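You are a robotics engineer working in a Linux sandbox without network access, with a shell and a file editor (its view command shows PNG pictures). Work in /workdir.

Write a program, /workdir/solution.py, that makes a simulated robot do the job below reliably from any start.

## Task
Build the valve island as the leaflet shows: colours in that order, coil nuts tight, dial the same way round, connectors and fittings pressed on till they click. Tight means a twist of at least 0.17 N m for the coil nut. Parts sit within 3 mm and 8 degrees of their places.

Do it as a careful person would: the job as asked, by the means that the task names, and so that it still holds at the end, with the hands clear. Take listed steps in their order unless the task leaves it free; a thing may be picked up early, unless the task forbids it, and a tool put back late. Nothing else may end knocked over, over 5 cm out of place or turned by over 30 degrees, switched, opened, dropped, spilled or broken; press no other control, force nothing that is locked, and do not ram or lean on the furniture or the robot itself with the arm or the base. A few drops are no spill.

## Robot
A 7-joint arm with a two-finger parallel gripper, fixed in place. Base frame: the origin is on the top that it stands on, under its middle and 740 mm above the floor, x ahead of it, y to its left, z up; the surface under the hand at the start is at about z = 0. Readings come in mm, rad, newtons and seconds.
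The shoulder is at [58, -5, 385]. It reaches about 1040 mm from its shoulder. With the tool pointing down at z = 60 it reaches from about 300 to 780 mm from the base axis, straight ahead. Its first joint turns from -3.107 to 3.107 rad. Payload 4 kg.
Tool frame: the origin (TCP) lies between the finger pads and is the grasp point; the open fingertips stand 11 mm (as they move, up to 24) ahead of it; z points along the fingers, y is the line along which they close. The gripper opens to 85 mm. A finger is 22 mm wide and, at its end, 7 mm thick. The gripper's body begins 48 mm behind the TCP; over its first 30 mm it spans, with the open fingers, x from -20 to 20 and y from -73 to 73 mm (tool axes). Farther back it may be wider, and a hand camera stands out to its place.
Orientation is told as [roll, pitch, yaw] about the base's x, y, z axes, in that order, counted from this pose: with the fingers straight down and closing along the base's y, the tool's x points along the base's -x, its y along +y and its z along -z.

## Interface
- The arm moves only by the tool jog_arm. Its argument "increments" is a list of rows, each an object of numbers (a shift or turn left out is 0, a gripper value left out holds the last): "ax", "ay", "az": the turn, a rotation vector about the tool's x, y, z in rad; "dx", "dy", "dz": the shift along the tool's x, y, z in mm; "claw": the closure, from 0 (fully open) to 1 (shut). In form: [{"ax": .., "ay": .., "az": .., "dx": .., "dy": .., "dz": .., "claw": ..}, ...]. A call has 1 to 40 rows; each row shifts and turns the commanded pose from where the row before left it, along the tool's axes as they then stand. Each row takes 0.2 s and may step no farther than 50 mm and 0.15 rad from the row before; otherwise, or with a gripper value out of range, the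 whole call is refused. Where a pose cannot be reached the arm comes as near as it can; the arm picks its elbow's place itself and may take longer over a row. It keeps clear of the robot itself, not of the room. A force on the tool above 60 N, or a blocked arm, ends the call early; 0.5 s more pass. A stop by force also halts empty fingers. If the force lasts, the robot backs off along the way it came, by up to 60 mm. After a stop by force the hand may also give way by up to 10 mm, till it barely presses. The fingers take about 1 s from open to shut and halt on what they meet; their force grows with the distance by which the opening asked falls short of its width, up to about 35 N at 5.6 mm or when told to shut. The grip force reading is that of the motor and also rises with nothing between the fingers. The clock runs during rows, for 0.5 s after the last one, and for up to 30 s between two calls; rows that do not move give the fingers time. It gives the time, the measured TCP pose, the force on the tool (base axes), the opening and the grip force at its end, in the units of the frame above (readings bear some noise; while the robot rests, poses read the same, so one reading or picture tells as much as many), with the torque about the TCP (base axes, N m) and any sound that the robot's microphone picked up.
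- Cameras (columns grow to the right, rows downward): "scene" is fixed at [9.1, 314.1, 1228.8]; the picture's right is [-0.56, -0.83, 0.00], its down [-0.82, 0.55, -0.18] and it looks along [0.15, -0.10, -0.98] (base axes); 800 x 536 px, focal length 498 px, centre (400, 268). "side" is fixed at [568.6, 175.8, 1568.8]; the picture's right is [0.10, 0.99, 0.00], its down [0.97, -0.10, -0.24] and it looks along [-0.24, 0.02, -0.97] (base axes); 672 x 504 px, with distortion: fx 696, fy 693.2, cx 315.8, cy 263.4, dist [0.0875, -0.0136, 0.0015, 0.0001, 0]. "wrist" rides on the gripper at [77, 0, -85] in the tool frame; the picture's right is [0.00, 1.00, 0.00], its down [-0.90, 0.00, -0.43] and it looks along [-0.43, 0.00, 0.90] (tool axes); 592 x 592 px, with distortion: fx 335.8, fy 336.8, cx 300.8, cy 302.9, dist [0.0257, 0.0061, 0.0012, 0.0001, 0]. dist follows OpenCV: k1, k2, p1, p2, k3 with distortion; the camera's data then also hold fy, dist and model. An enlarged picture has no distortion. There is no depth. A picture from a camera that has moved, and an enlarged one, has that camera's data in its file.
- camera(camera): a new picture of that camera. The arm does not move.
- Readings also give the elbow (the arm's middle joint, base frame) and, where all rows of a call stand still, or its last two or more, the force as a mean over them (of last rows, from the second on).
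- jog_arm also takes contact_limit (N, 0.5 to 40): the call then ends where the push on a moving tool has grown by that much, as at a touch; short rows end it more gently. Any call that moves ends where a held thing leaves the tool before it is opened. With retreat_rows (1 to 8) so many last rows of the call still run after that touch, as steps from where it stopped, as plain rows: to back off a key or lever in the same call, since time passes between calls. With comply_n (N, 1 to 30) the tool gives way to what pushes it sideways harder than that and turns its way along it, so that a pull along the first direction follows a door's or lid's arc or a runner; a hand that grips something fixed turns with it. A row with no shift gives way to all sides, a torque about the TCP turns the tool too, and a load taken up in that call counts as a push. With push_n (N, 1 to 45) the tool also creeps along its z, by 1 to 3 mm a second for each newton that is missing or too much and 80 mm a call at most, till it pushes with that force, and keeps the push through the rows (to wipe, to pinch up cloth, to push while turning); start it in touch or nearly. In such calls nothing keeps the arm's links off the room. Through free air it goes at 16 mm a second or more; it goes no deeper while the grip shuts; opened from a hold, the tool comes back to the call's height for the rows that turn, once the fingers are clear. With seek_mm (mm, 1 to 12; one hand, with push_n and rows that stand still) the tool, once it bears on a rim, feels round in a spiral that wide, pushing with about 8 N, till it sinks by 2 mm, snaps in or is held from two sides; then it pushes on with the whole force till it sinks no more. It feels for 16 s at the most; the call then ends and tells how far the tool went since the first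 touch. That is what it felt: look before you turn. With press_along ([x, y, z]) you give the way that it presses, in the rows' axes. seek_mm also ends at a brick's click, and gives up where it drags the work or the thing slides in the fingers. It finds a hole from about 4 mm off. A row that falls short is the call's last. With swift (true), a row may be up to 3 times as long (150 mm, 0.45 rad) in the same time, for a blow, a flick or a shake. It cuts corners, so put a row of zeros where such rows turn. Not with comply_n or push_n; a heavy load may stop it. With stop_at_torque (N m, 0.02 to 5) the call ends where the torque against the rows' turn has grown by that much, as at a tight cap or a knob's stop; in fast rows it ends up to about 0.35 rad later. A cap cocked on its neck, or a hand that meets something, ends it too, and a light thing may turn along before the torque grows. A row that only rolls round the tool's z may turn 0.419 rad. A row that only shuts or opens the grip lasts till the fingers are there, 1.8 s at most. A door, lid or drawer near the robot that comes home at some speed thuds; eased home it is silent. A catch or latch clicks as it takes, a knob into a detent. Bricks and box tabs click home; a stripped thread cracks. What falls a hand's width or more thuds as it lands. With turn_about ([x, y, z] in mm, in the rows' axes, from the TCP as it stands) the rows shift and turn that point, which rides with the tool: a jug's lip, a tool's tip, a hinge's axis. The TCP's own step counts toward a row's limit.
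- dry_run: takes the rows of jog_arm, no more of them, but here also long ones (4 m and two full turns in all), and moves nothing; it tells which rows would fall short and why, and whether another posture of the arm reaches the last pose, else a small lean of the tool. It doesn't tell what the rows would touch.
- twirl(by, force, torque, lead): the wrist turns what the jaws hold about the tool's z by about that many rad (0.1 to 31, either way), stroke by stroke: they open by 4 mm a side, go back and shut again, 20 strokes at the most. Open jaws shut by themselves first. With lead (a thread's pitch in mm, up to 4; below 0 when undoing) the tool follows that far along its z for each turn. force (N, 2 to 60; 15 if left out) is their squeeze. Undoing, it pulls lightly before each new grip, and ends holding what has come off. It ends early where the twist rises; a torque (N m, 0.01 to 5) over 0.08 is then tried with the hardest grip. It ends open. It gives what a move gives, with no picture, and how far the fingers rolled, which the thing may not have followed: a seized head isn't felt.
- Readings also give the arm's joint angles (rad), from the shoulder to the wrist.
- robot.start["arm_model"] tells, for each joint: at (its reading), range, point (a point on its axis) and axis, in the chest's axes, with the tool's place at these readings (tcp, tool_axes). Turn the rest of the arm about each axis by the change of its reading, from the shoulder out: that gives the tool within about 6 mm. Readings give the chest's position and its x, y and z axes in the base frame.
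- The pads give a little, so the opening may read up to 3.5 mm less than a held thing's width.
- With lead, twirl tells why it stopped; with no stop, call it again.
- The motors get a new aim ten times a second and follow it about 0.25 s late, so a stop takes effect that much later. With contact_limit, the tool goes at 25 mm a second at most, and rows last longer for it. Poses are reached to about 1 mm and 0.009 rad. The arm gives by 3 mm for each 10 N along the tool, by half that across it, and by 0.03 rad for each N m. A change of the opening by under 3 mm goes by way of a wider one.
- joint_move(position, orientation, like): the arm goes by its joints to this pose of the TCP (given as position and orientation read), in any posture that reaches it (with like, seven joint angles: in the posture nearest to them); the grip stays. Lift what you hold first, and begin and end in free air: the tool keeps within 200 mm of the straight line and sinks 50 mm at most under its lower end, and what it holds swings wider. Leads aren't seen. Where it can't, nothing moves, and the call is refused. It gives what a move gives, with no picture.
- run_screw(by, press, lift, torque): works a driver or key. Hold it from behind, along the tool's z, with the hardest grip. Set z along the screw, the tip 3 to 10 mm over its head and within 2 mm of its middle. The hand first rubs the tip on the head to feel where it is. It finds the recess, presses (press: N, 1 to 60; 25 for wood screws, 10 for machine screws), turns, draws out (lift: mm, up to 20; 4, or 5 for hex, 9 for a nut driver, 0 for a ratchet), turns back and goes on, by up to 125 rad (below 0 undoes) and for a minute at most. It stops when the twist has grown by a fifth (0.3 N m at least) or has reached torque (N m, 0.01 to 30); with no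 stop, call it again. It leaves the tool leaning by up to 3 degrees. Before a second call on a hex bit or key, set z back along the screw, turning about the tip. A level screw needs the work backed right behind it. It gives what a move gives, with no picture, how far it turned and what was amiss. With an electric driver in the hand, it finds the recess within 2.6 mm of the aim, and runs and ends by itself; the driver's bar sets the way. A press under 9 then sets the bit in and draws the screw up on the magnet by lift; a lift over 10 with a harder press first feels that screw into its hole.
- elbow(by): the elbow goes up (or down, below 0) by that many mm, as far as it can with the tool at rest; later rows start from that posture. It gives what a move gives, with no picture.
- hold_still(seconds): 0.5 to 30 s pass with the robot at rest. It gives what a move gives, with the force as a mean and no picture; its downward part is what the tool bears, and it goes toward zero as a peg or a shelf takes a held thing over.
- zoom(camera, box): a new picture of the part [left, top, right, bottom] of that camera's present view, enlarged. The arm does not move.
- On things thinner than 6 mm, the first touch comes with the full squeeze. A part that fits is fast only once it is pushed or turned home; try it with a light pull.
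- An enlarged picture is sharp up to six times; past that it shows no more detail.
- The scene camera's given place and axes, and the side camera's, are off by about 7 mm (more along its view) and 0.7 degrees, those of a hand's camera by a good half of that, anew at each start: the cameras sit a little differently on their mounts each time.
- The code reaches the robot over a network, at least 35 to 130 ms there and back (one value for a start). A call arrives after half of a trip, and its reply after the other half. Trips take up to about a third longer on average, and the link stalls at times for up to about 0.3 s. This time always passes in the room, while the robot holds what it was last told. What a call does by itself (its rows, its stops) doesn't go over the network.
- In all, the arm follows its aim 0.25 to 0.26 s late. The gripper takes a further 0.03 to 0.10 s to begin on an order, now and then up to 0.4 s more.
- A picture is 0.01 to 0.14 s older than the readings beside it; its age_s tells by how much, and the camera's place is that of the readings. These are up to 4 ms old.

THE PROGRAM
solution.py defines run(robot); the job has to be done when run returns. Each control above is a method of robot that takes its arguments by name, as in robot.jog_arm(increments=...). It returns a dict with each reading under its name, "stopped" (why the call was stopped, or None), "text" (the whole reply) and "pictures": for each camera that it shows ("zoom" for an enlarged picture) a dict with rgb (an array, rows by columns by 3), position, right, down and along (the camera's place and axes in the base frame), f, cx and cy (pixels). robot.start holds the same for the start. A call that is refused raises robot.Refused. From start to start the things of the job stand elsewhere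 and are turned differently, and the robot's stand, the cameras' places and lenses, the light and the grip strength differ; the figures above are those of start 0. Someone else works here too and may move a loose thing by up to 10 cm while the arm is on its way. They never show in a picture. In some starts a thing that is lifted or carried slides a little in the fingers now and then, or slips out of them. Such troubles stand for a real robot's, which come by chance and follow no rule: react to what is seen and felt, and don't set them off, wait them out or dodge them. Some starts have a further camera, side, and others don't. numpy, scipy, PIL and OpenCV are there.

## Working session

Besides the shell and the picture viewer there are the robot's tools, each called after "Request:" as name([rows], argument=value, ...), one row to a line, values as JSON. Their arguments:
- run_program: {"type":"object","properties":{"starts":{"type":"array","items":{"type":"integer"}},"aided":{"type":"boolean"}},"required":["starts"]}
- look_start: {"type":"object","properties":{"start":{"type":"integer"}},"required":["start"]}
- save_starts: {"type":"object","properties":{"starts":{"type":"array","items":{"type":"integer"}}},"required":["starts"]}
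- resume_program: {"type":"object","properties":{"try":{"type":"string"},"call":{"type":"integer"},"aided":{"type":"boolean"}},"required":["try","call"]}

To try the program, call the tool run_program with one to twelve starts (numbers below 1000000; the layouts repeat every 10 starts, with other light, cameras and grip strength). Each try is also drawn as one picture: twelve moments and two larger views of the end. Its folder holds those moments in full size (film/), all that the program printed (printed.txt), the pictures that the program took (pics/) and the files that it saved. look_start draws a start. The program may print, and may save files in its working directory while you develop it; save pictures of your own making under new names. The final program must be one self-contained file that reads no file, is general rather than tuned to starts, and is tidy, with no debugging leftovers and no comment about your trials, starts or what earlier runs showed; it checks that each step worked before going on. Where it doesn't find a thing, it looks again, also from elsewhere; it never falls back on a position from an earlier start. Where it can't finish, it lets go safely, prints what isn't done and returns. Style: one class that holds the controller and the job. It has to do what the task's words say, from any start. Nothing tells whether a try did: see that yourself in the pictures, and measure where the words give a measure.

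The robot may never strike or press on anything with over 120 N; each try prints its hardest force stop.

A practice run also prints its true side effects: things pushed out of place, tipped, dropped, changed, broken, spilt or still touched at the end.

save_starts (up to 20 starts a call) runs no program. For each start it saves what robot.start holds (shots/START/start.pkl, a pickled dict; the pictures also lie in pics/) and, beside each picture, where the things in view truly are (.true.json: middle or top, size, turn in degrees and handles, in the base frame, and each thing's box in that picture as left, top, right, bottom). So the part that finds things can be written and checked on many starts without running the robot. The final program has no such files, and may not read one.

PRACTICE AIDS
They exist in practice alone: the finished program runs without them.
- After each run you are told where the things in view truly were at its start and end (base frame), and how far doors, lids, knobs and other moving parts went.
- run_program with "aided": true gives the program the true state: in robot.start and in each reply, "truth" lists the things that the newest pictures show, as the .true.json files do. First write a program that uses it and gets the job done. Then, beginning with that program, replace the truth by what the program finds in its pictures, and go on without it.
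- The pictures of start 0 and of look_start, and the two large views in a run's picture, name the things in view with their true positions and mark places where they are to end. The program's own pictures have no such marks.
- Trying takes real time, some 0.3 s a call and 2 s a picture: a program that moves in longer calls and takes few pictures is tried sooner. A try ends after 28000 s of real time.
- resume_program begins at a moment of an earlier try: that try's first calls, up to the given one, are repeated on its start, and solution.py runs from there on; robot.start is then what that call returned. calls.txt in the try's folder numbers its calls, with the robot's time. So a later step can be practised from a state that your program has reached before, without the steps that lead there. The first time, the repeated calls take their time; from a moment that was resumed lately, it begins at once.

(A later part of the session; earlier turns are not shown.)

View /tmp/m.png

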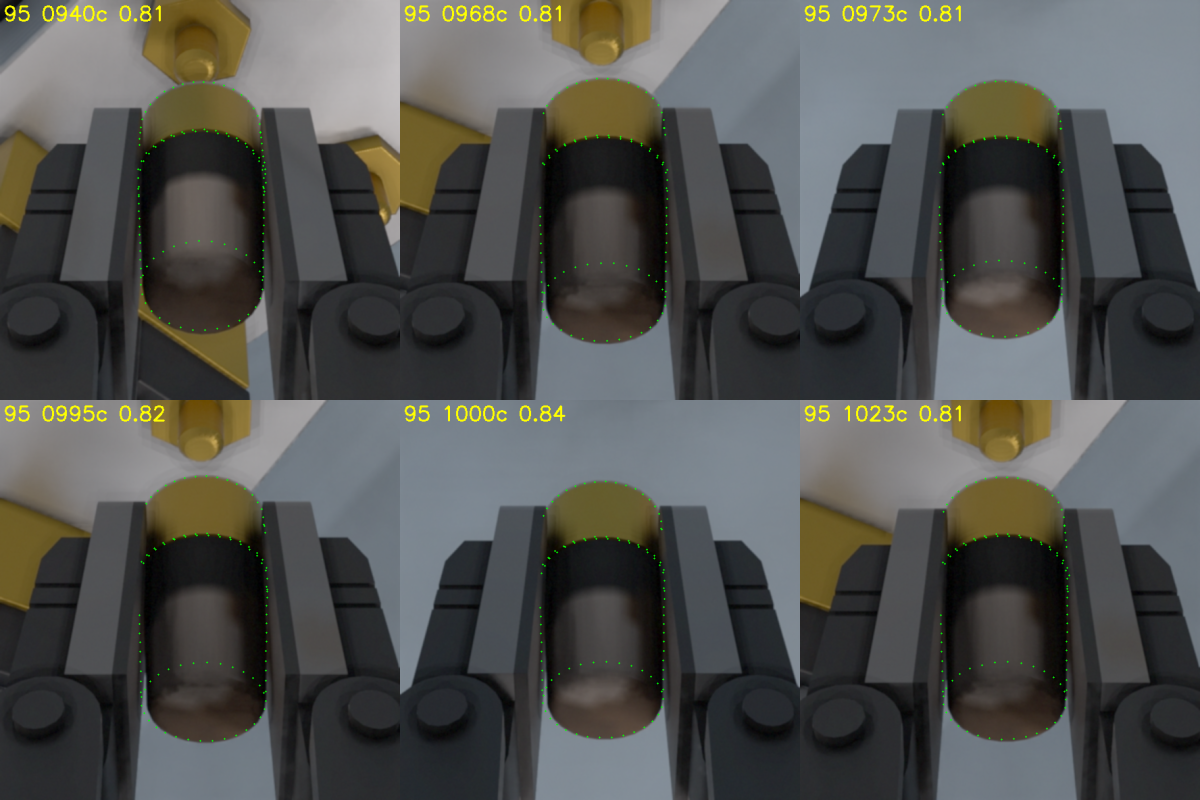

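```bash
cd /workdir; ls dev; wc -l dev/p?.py
```

```text
ba.py
ba2.py
ba3.py
base0.py
base1.py
cal0.pkl
cal0.py
chroma.py
core.py
e1.py
e10.py
e11.py
e2.py
e3.py
e4.py
e5.py
e6.py
e7.py
e8.py
e9.py
feat.py
final.sh
full.py
grip.py
harness.py
k0.py
kin.py
leaflets.pkl
lg.sh
mk.sh
mock.py
mont.py
off.py
ortho.py
p1.py
p1_018.py
p1_024.py
p1_026.py
p1_034.py
p1_035.py
p1_036.py
p2.py
p2_018.py
p2_023.py
p2_024.py
p2_026.py
p2_034.py
p2_035.py
p2_036.py
p3.py
p3_018.py
p3_023.py
p3_024.py
p3_026.py
p3_034.py
p3_035.py
p3_036.py
p3_old.py
p4.py
p4_018.py
p4_023.py
p4_024.py
p4_026.py
p4_034.py
p4_035.py
p4_036.py
pfit.py
replay.py
resume.py
slips.py
sol_017.py
stand.py
stats.py
tcal.py
tfall.py
tisl.py
tlie.py
tloc.py
tort.py
tplan.py
tri.py
truth.py
v.py
  454 dev/p1.py
  381 dev/p2.py
  379 dev/p3.py
  432 dev/p4.py
 1646 total
```

```bash
cd /workdir; cat dev/p4.py
```

```text
    # ------------------------------------------------------------ taking stock

    def place_island(self, island):
        self.island, self.mounted = island, [moved(solid, island) for solid in MANIFOLD]

    def find_island(self):
        """Looks for the manifold and the leaflet till close looks bear out what is seen. Gives the leaflet's frame."""
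        for bearing, radius in ((0.3, 380), (-0.3, 380), (0, 420), (0.7, 400), (-0.7, 400), (1.2, 400), (-1.2, 400)):
            island = find_manifold(self.picture_from(over_table(bearing, radius)))
            if island is not None:
                self.place_island(island)
                foot = next(self.sight_leaflet(island @ shift(210, -150)), None)
                if foot is not None and self.calibrate():
                    return foot
        raise RuntimeError("the manifold and the leaflet are not to be made out")

    def sight_leaflet(self, foot):
        """The leaflet's frame, each time that it is seen from one of several places in front of its foot."""
        for along, twist in ((0, 2.6), (-110, 2.0), (110, -2.4), (0, 0)):
            self.look_at(carry(foot, (-20, along, 30)), 430, foot[:3, :3] @ PAGE_SIDE, twist)
            view = self.picture()
            view.screens = [solid for solid in view.screens if not any(solid is own for own in self.leaflet)]
            leaflet = find_leaflet(view, self.island)
            if leaflet is not None:
                self.unseen, self.leaflet = [], [moved(solid, leaflet) for solid in LEAFLET_ROOM]
                yield leaflet

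    def read_leaflet(self, foot):
        """The colours that the leaflet shows on the stations, and the fittings on the nipples."""
        for leaflet in self.sight_leaflet(foot):
            page = leaflet @ PAGE
            colours = read_colours(self.close_up(carry(page, DRAWN_BODIES.mean(0)), 62), page)
            self.look_at(carry(page, DRAWN_NIPPLES.mean(0) + (0, 0, 10)), 390, leaflet[:3, :3] @ PAGE_SIDE, self.twist)
            fittings = read_fittings(self.close_up(carry(page, DRAWN_NIPPLES.mean(0)), 55), page)
            log('leaflet', six(leaflet), colours, fittings)
            if colours and fittings:
                return colours, fittings
        raise RuntimeError("the leaflet cannot be read")

    def calibrate(self):
        """Sights the manifold's ports from all round, to fix its place and the camera's. False if they disagree."""
        ports, sightings = carry(self.island, PORTS), []
        for side, span, twist, along in SIGHTINGS:
            self.look_at(carry(self.island, PORTS.mean(0) + (0, along, 0)), span, self.island[:3, :3] @ side, twist)
            view = self.close_up(ports.mean(0), 95)
            for port, dot in ports_in(view, self.island):
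                sightings.append((view.tool, port, (dot - view.centre) / view.focal))

        def misses(change):
            mount, island = self.mount @ nudge(change[:6]), self.island @ flat(*change[6:])
            seen = [(carry(inv(tool @ mount) @ island, port), ray) for tool, port, ray in sightings]
            strain = change[:6] * np.repeat((0.03, 15), 3)
            return np.concatenate([point[:2] - ray * point[2] for point, ray in seen] + [strain])

        fit = least_squares(misses, np.zeros(9), loss="soft_l1", f_scale=0.25, x_scale="jac")
        fit = least_squares(misses, fit.x, loss="cauchy", f_scale=0.4, x_scale="jac")
        log('calibrated', len(sightings), fit.x[:3], fit.x[3:6] * 1000, six(self.island @ flat(*fit.x[6:])), np.median(np.abs(fit.fun)))
        if len({tuple(port) for _, port, _ in sightings}) < len(PORTS) or np.median(np.abs(fit.fun)) > 0.3:
            return False
        self.mount = self.mount @ nudge(fit.x[:6])
        self.place_island(self.island @ flat(*fit.x[6:]))
        return True

    def survey(self, offset=0.0):
        """Looks over the whole table, first toward the robot and then farther out."""
        inner = [over_table(bearing + offset, 380) for bearing in (1.3, 0.8, 0.25, -0.3, -0.85, -1.4)]
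        outer = [over_table(bearing + offset, 470) @ turn(y=0.45) for bearing in (-1.3, -0.7, 0.1, 0.7, 1.3)]
        for pose in inner + outer:
            if self.room_at(pose, self.fixtures, FULLY_OPEN) > 20 and self.can_reach(pose):
                view = self.picture_from(pose)
                self.find_walls(view)
                self.scan(view)

    def take_stock(self):
        """Finds the manifold, the leaflet and the loose parts, and lists the job's steps."""
        self.glide(shift(z=max(0, 350 - self.pose[2, 3])) @ self.aim, 40)
        colours, fittings = self.read_leaflet(self.find_island())
        self.survey()
        log('walls', [wall.frame[:2, 3] for wall in self.walls])
        steps = [(("body", colour), shift(0, y, DECK)) for colour, y in zip(colours, STATIONS)]
        steps += [((kind, None), shift(x, y, DECK + z)) for kind, x, z in STACK for y in STATIONS]
        steps += [((kind, None), shift(*nipple) @ turn(z=yaw)) for wanted in ("silencer", "cap", "gauge")
                  for (kind, yaw), nipple in zip(fittings, NIPPLES) if kind == wanted]
        self.steps = [(name, self.island @ seat) for name, seat in steps]

    # ------------------------------------------------------------ fetching a part

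    def pose_of(self, name, thing):
        """A thing's pose if it has the named part's shape, or None. What may have fallen is also seen from aside."""
        part, extent = PARTS[name[0]], thing.solids[0].half[:2].max()
        views, reach = [self.close_up(thing.spot, max(part.radius, extent) + 14)], np.clip(extent - 7, 8, 36)
        pose, share = locate(part, thing.spot, views, part.rests if name in self.fallen else part.rests[:1], reach)
        log('located', name, six(pose), round(share, 2), round(thing.unlike[name], 1)); note(self, views[0], part, pose, 'a', share, thing)
        if share < GOOD_MATCH or name in self.fallen:
            spot, across = carry(pose, part.middle), pose[:3, 2 if abs(pose[2, 2]) < 0.7 else 1] * (1, 1, 0)
            sides = [carry(turn(z=way), across) + (0, 0, 1.1) for way in (0, pi, 0.6, pi - 0.6)]
            side = max(sides, key=lambda side: clearance(spot + np.outer((70, 120, 170), side), self.fixtures, 100))
            self.look_at(spot, 200, side, self.twist)
            views.append(self.close_up(thing.spot, max(part.radius, extent) + 14))
            pose, share = locate(part, thing.spot, views, part.rests, reach)
            if share < GOOD_MATCH and name in self.fallen:
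                pose, share = locate(part, thing.spot, views, part.propped, reach)
            if part is PARTS["nut"]:
                pose = ribs_on_top(pose, views)
            log('lying', six(pose), round(tilt_of(pose), 2), round(share, 2)); note(self, views[1], part, pose, 'e', share, thing)
        return pose if share > GOOD_MATCH else None

    def inspect(self, name, spot, side=(0, 0, 1), doubt=6):
        """The thing near a spot, with its pose, if a close look proves it to be the named part."""
        self.look_at(spot, 230, side)
        view = self.picture()
        self.scan(view)
        seen = self.thing_near(name, spot, 30)
        pose = self.pose_of(name, seen) if seen is not None and seen.unlike[name] < doubt else None
        if pose is None:
            return None
        proven = thing_at(name, pose)
        self.forget(seen)
        self.scan(view, proven)
        alone = self.thing_near(name, proven.spot, 12)
        log('alone', alone and (alone.name, round(alone.unlike[name], 1)))
        if min(seen.unlike[name], (alone or seen).unlike[name]) > 3.5:
            return None
        self.forget(alone)
        self.things.append(proven)
        return proven

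    def look_round_fall(self):
        """Looks along the stretch on which a part has left the fingers."""
        (start, end), self.fall = self.fall, None
        for x, y, _ in np.linspace(end, start, 3 + int(norm(end - start) / 200))[1:-1]:
            self.look_at(np.array([x, y, 130]), 220)
            self.scan(self.picture())

    def best_guess(self, name, doubt, tried):
        """The likeliest and nearest thing to be the named part, away from the spots that were tried; or None."""
        guesses = [thing for thing in self.things if 2 * thing.unlike[name] - thing.unlike[thing.name] < doubt
                   and all(norm(thing.spot - spot) > 12 for spot in tried)]
        hand = self.pose[:3, 3]
        return min(guesses, key=lambda own: max(own.unlike[name], 1.5) + norm(own.spot - hand) / 1000, default=None)

    def find(self, name):
        """A loose part of that name. Each round of the search is less choosy and looks from other places."""
        if self.fall is not None:
            self.look_round_fall()
        for offset, side, doubt in SEARCHES:
            if offset is not None:
                self.survey(offset)
            tried = []
            while (guess := self.best_guess(name, doubt, tried)) is not None:
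                tried.append(guess.spot)
                thing = self.inspect(name, guess.spot, side, doubt + 3)
                if thing is not None:
                    return thing
        raise RuntimeError("it is not to be found")

    def confirm(self, part, pose, within, turned):
        """The pose of a loose part, if it is still about where it was seen."""
        view = self.view_on(part, pose)
        seen, share = refit(part, pose, [view], (5, 5, 0, 0, 0, turned))
        log('confirm', six(inv(pose) @ seen), round(share, 2)); note(self, view, part, seen, 'b', share)
        if share < 0.4 or norm(carry(seen, part.middle) - carry(pose, part.middle)) > within:
            raise RuntimeError("it is no longer where it was seen")
        return seen

    def pick(self, thing, take, width, rest):
        part, hold = PARTS[thing.name[0]], inv(thing.pose) @ take
        self.open_to(width + PICK_PLAY)
        self.travel(take @ shift(z=-HOVER))
        pose = self.confirm(part, thing.pose, 6, 0.1)
        take = pose @ hold
        try:
            if not self.glide(take, 5, contact_limit=5):
                raise RuntimeError("the fingers met something on the way down")
            pose = self.confirm(part, pose, 3, 0.003)
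            self.open_to(0)
            if abs(self.gap - width) > 4.5:
                self.open_to(width + PICK_PLAY)
                raise RuntimeError("the fingers did not close on it")
            self.forget(thing)
            self.load = Rec(name=thing.name, part=part, width=width, held=inv(self.pose) @ pose, rest=rest,
                            source=thing.spot, last_at=self.pose[:3, 3])
        finally:
            self.glide(take @ shift(z=-HOVER), 12)

    def check_hold(self):
        """Looks at the held part and notes how it lies in the fingers now."""
        part, view = self.load.part, self.view_on(self.load.part, self.pose @ self.load.held)
        pose, pivot = self.pose @ self.load.held, self.pose @ shift(*carry(self.load.held, self.load.part.middle))
        best, most = fit_edges(part, pose, [view], pivot, (1, 0.5, 0.05, 0.01, 0.02, 0.01))
        slides = [pivot @ shift(x, 0, z) @ turn(y=tilt) @ inv(pivot) @ pose
                  for x, z, tilt in product((0, -4, 4), (0, 5, 10), (0, -0.25, 0.25))]
        fits = [fit_edges(part, start, [view], pivot, (5, 0.5, 5, 0.01, 0.2, 0.01)) for start in slides]
        slid, share = best_fits(fits, 1)[0]
        log('in hand', six(inv(pose) @ best), round(most, 2), 'wide', six(inv(pose) @ slid), round(share, 2), 'gap', self.gap)
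        if share > most + (0.06 if most < 0.75 else 0.12):
            best, most = slid, share
        note(self, view, part, best, 'c', most)
        if most > 0.4:
            self.load.held = inv(self.pose) @ best
        return most > 0.4

    def let_go(self, width):
        self.load = None
        self.open_to(width + LEAVE_PLAY)
        self.glide(shift(z=50) @ self.aim, 15)

    def set_aside(self):
        """Sets the held part down on a free spot of the table."""
        load = self.load
        for _ in range(3):
            before, put = load.held, self.plan_setting()
            self.travel(shift(z=40) @ put)
            if not self.check_hold():
                self.fallen.add(load.name)
            if np.less(apart(before, load.held), (3, 0.06)).all():
                break
        self.glide(shift(z=-6) @ put, 2, contact_limit=3)
        self.things.append(thing_at(load.name, self.pose @ load.held))
        self.let_go(load.width)

    def move_aside(self, thing):
        plan = self.plan_move(thing)
        if plan is None:
            raise RuntimeError("the hand cannot get at it")
        log('move', six(plan[0] @ DOWN), 'lean', round(tilt_of(plan[0] @ DOWN), 2), 'width', plan[1], 'to tilt', round(tilt_of(plan[2]), 2))
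        if tilt_of(thing.pose) > 0.2:
            self.fallen.add(thing.name)
        self.pick(thing, *plan)
        self.set_aside()

    def fetch(self, name):
        """Picks a part up so that it can go into its seat, after moving it if it lies awkwardly."""
        part = PARTS[name[0]]
        for _ in range(7):
            thing = self.find(name)
            plan = self.plan_hold(name, thing.pose, self.obstacles(thing))
            if plan is not None and self.can_reach(plan[0] @ shift(z=-HOVER), part.width + PICK_PLAY):
                take, put = plan
                log('take', six(take @ DOWN), 'hold', six(inv(thing.pose) @ take @ DOWN))
                self.pick(thing, take, part.width, part.rests[0])
                self.load.put, self.load.planned = put, inv(take) @ thing.pose
                return
            self.move_aside(thing)
        raise RuntimeError("the hand cannot get hold of it")

    def make_room(self):
        """Moves away the parts that the hand could no longer pick up once the island has grown beside them."""
        finished = self.finished
        for seen in [thing for thing in self.things if clearance(thing.spot[None] + [0, 0, 50], finished, 100) < 100]:
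            try:
                thing = self.inspect(seen.name, seen.spot)
                if thing is not None and not self.leads_on(thing.name, thing.pose, self.obstacles(thing)):
                    self.move_aside(thing)
            except RuntimeError as trouble:
                print(f"{title(seen.name)}: {trouble}")
                self.free_hand()

    # ------------------------------------------------------------ mounting a part

    def line_up(self, seat):
        """Brings the held part over its seat. Gives the tool's pose for the part seated."""
        load, part = self.load, self.load.part
        for looks in range(4):
            if np.greater(apart(load.planned, load.held), (3, 0.06)).any():
                put = self.seating(part, seat, inv(load.held), self.obstacles())
                if put is None:
                    break
                load.put, load.planned = put[1], load.held
            goal = load.put if part is PARTS["nut"] else load.put @ load.planned @ inv(load.held)
            goal = shift(*(seat - goal @ load.held)[:3, 3]) @ goal
            above = shift(z=part.entry + APPROACH) @ goal
            if slack_at(goal) < part.slack - 12:
                break
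            if np.greater(apart(self.aim, above), (4, 0.06)).any():
                self.travel(above)
            elif looks:
                return goal
            if not self.check_hold():
                break
        raise RuntimeError("it lies badly in the fingers")

    def height_over(self, goal):
        return self.pose[2, 3] - goal[2, 3]

    def slide_on(self, goal):
        """Lowers a part over the stud and the pin. True if it went all the way."""
        self.glide(shift(z=-2) @ goal, 3, contact_limit=9)
        return self.height_over(goal) < 1.5

    def stroke(self, centred, reach, squeeze, **limit):
        """Grips a nut anew with a share of the full force and turns it on. True if the twist rose to the limit."""
        width = PARTS["nut"].width
        self.open_to(width + LEAVE_PLAY)
        self.glide(centred @ turn(z=-reach), 2)
        self.open_to(width - PAD_GIVE - FULL_SQUEEZE * squeeze if squeeze < 1 else 0)
        if self.gap < width - 2.5:
            self.lose(("nut", None), self.pose[:3, 3])
        self.glide(centred @ turn(z=reach), **limit)
        return "torque grew" in (self.reading["stopped"] or "")

    def tighten(self, centred):
        """Tightens a nut that has run down. True if it bore the twist."""
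        if not any(self.stroke(centred, 0.6, 1, stop_at_torque=twist) for twist in TWISTS):
            return False
        # A stop by torque ends with a jerk backward, so the last stroke goes on till the fingers slip round the nut.
        self.stroke(centred, 0.4, LAST_GRIP / self.reading["grasp_force"])
        return True

    def screw_on(self, goal):
        """Starts a nut on its thread, runs it down with a light grip and tightens it. False if it missed the thread."""
        self.glide(shift(z=4) @ goal, 1, contact_limit=4)
        if self.height_over(goal) > 8.8:
            return False
        nut, stud = self.load.part, shift(*(goal @ self.load.held)[:3, 3])
        for _ in range(3):
            self.glide(stud @ flat(0, 0, -0.3, -0.2) @ inv(stud) @ self.aim)
        self.load, centred = None, stud @ hold_of(nut, nut.tips[0], yaw_of(goal @ DOWN), 0)
        for _ in range(28):
            if self.stroke(centred, 1.2, 0.46, stop_at_torque=0.08) and self.tighten(centred):
                log("strokes")
                return True
        self.let_go(nut.width)
        raise RuntimeError("it does not come tight")

    def clicked(self):
        return "snap" in self.reading["text"] or "click" in self.reading["text"]

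    def press_on(self, goal):
        """Presses a connector or a fitting on, feeling for the socket if it lands on the rim. True if it clicked."""
        self.glide(shift(z=-1) @ goal, 2, contact_limit=4)
        if self.height_over(goal) > 11.5:
            return False
        if self.height_over(goal) > 6.8:
            downward = (-self.pose[2, :3]).tolist()
            self.reading = self.robot.jog_arm(increments=[{}] * 3, push_n=14, seek_mm=4, press_along=downward)
            self.aim = self.pose
            self.check_load()
            if norm((self.pose - goal)[:2, 3]) > 6:
                return False
            if not self.clicked():
                self.glide(shift(*(self.pose - goal)[:3, 3]) @ goal)
        for _ in range(14):
            if self.clicked():
                log('click', self.height_over(goal), self.reading['force'])
                self.glide(self.pose, 2)
                return True
            if self.reading["force"][2] > HARDEST_PRESS:
                break
            self.glide(shift(z=-1.2) @ self.aim)
        return False

    def seated(self, name, seat):
        """Whether a close look, or a second one from above, shows a part in its seat."""
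        part = PARTS[name[0]]
        for again in (False, True):
            if again:
                self.look_at(carry(seat, part.middle) + (0, 0, part.radius), 170, self.island[:3, :3] @ (-0.6, 0, 1))
            view = self.view_on(part, seat)
            pose, share = fit_edges(part, seat, [view], seat, (2, 2, 3, 0, 0, 0.1 * (len(part.alike) == 1)))
            log('seated', six(inv(seat) @ pose), round(share, 2)); note(self, view, part, pose, 'd', share)
            if share > 0.4 and np.less(apart(pose, seat), (2.5, 0.1)).all():
                return True
        return False

    def install(self, name, seat):
        """Brings the held part into its seat, makes it fast and lets go of it."""
        part = PARTS[name[0]]
        fasten = {"body": self.slide_on, "coil": self.slide_on, "nut": self.screw_on}.get(name[0], self.press_on)
        for aside in ((0, 0), (0, 0), (1, 0), (-1, 0), (0, 1), (0, -1)):
            goal = shift(*aside) @ self.line_up(seat)
            self.glide(shift(z=part.entry + 3) @ goal, 5, contact_limit=6)
            log('over', six(inv(goal) @ self.pose))
            done = fasten(goal)
            log('fastened', done, round(self.height_over(goal), 1), self.reading['force'])
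            if done:
                break
            self.glide(shift(z=part.entry + APPROACH) @ goal, 4)
        else:
            raise RuntimeError("it does not go into its seat")
        self.let_go(part.width)
        if not self.seated(name, seat):
            raise RuntimeError("it is not seen in its seat")
        self.mounted += [moved(solid, seat) for solid in part.solids]

    def mount_part(self, name, seat):
        """Fetches and installs a part, and begins anew if that goes wrong."""
        for tries_left in reversed(range(10)):
            try:
                self.fetch(name)
                return self.install(name, seat)
            except RuntimeError as trouble:
                print(f"{title(name)}: {trouble}")
                if not tries_left:
                    raise
            self.free_hand()

    def free_hand(self):
        """Sets down what the hand holds, unless it leaves the fingers before."""
        try:
            if self.load is not None:
                self.set_aside()
        except RuntimeError:
            if self.load is not None:
                raise

    def withdraw(self):
        """Empties the hand, if need be onto whatever is below it, and takes it clear of the island."""
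        try:
            self.free_hand()
        except RuntimeError:
            self.glide(shift(z=-self.pose[2, 3]) @ self.aim, 4, contact_limit=3)
            self.let_go(self.gap)
        self.travel(over_table(-0.6, 400))

    def build(self):
        try:
            self.take_stock()
            self.make_room()
            while self.steps:
                log('=====', self.steps[0][0], self.reading['time'], round(time.time() - T0))
                self.mount_part(*self.steps[0])
                self.steps.pop(0)
            print("The valve island is built.")
        except (RuntimeError, self.robot.Refused) as trouble:
            left = ", ".join(title(name) for name, _ in self.steps) or "all parts"
            print(f"Stopped: {trouble}. Not mounted: {left}.")
        try:
            self.withdraw()
        except (RuntimeError, self.robot.Refused) as trouble:
            print(f"The hand stays where it is: {trouble}.")
```

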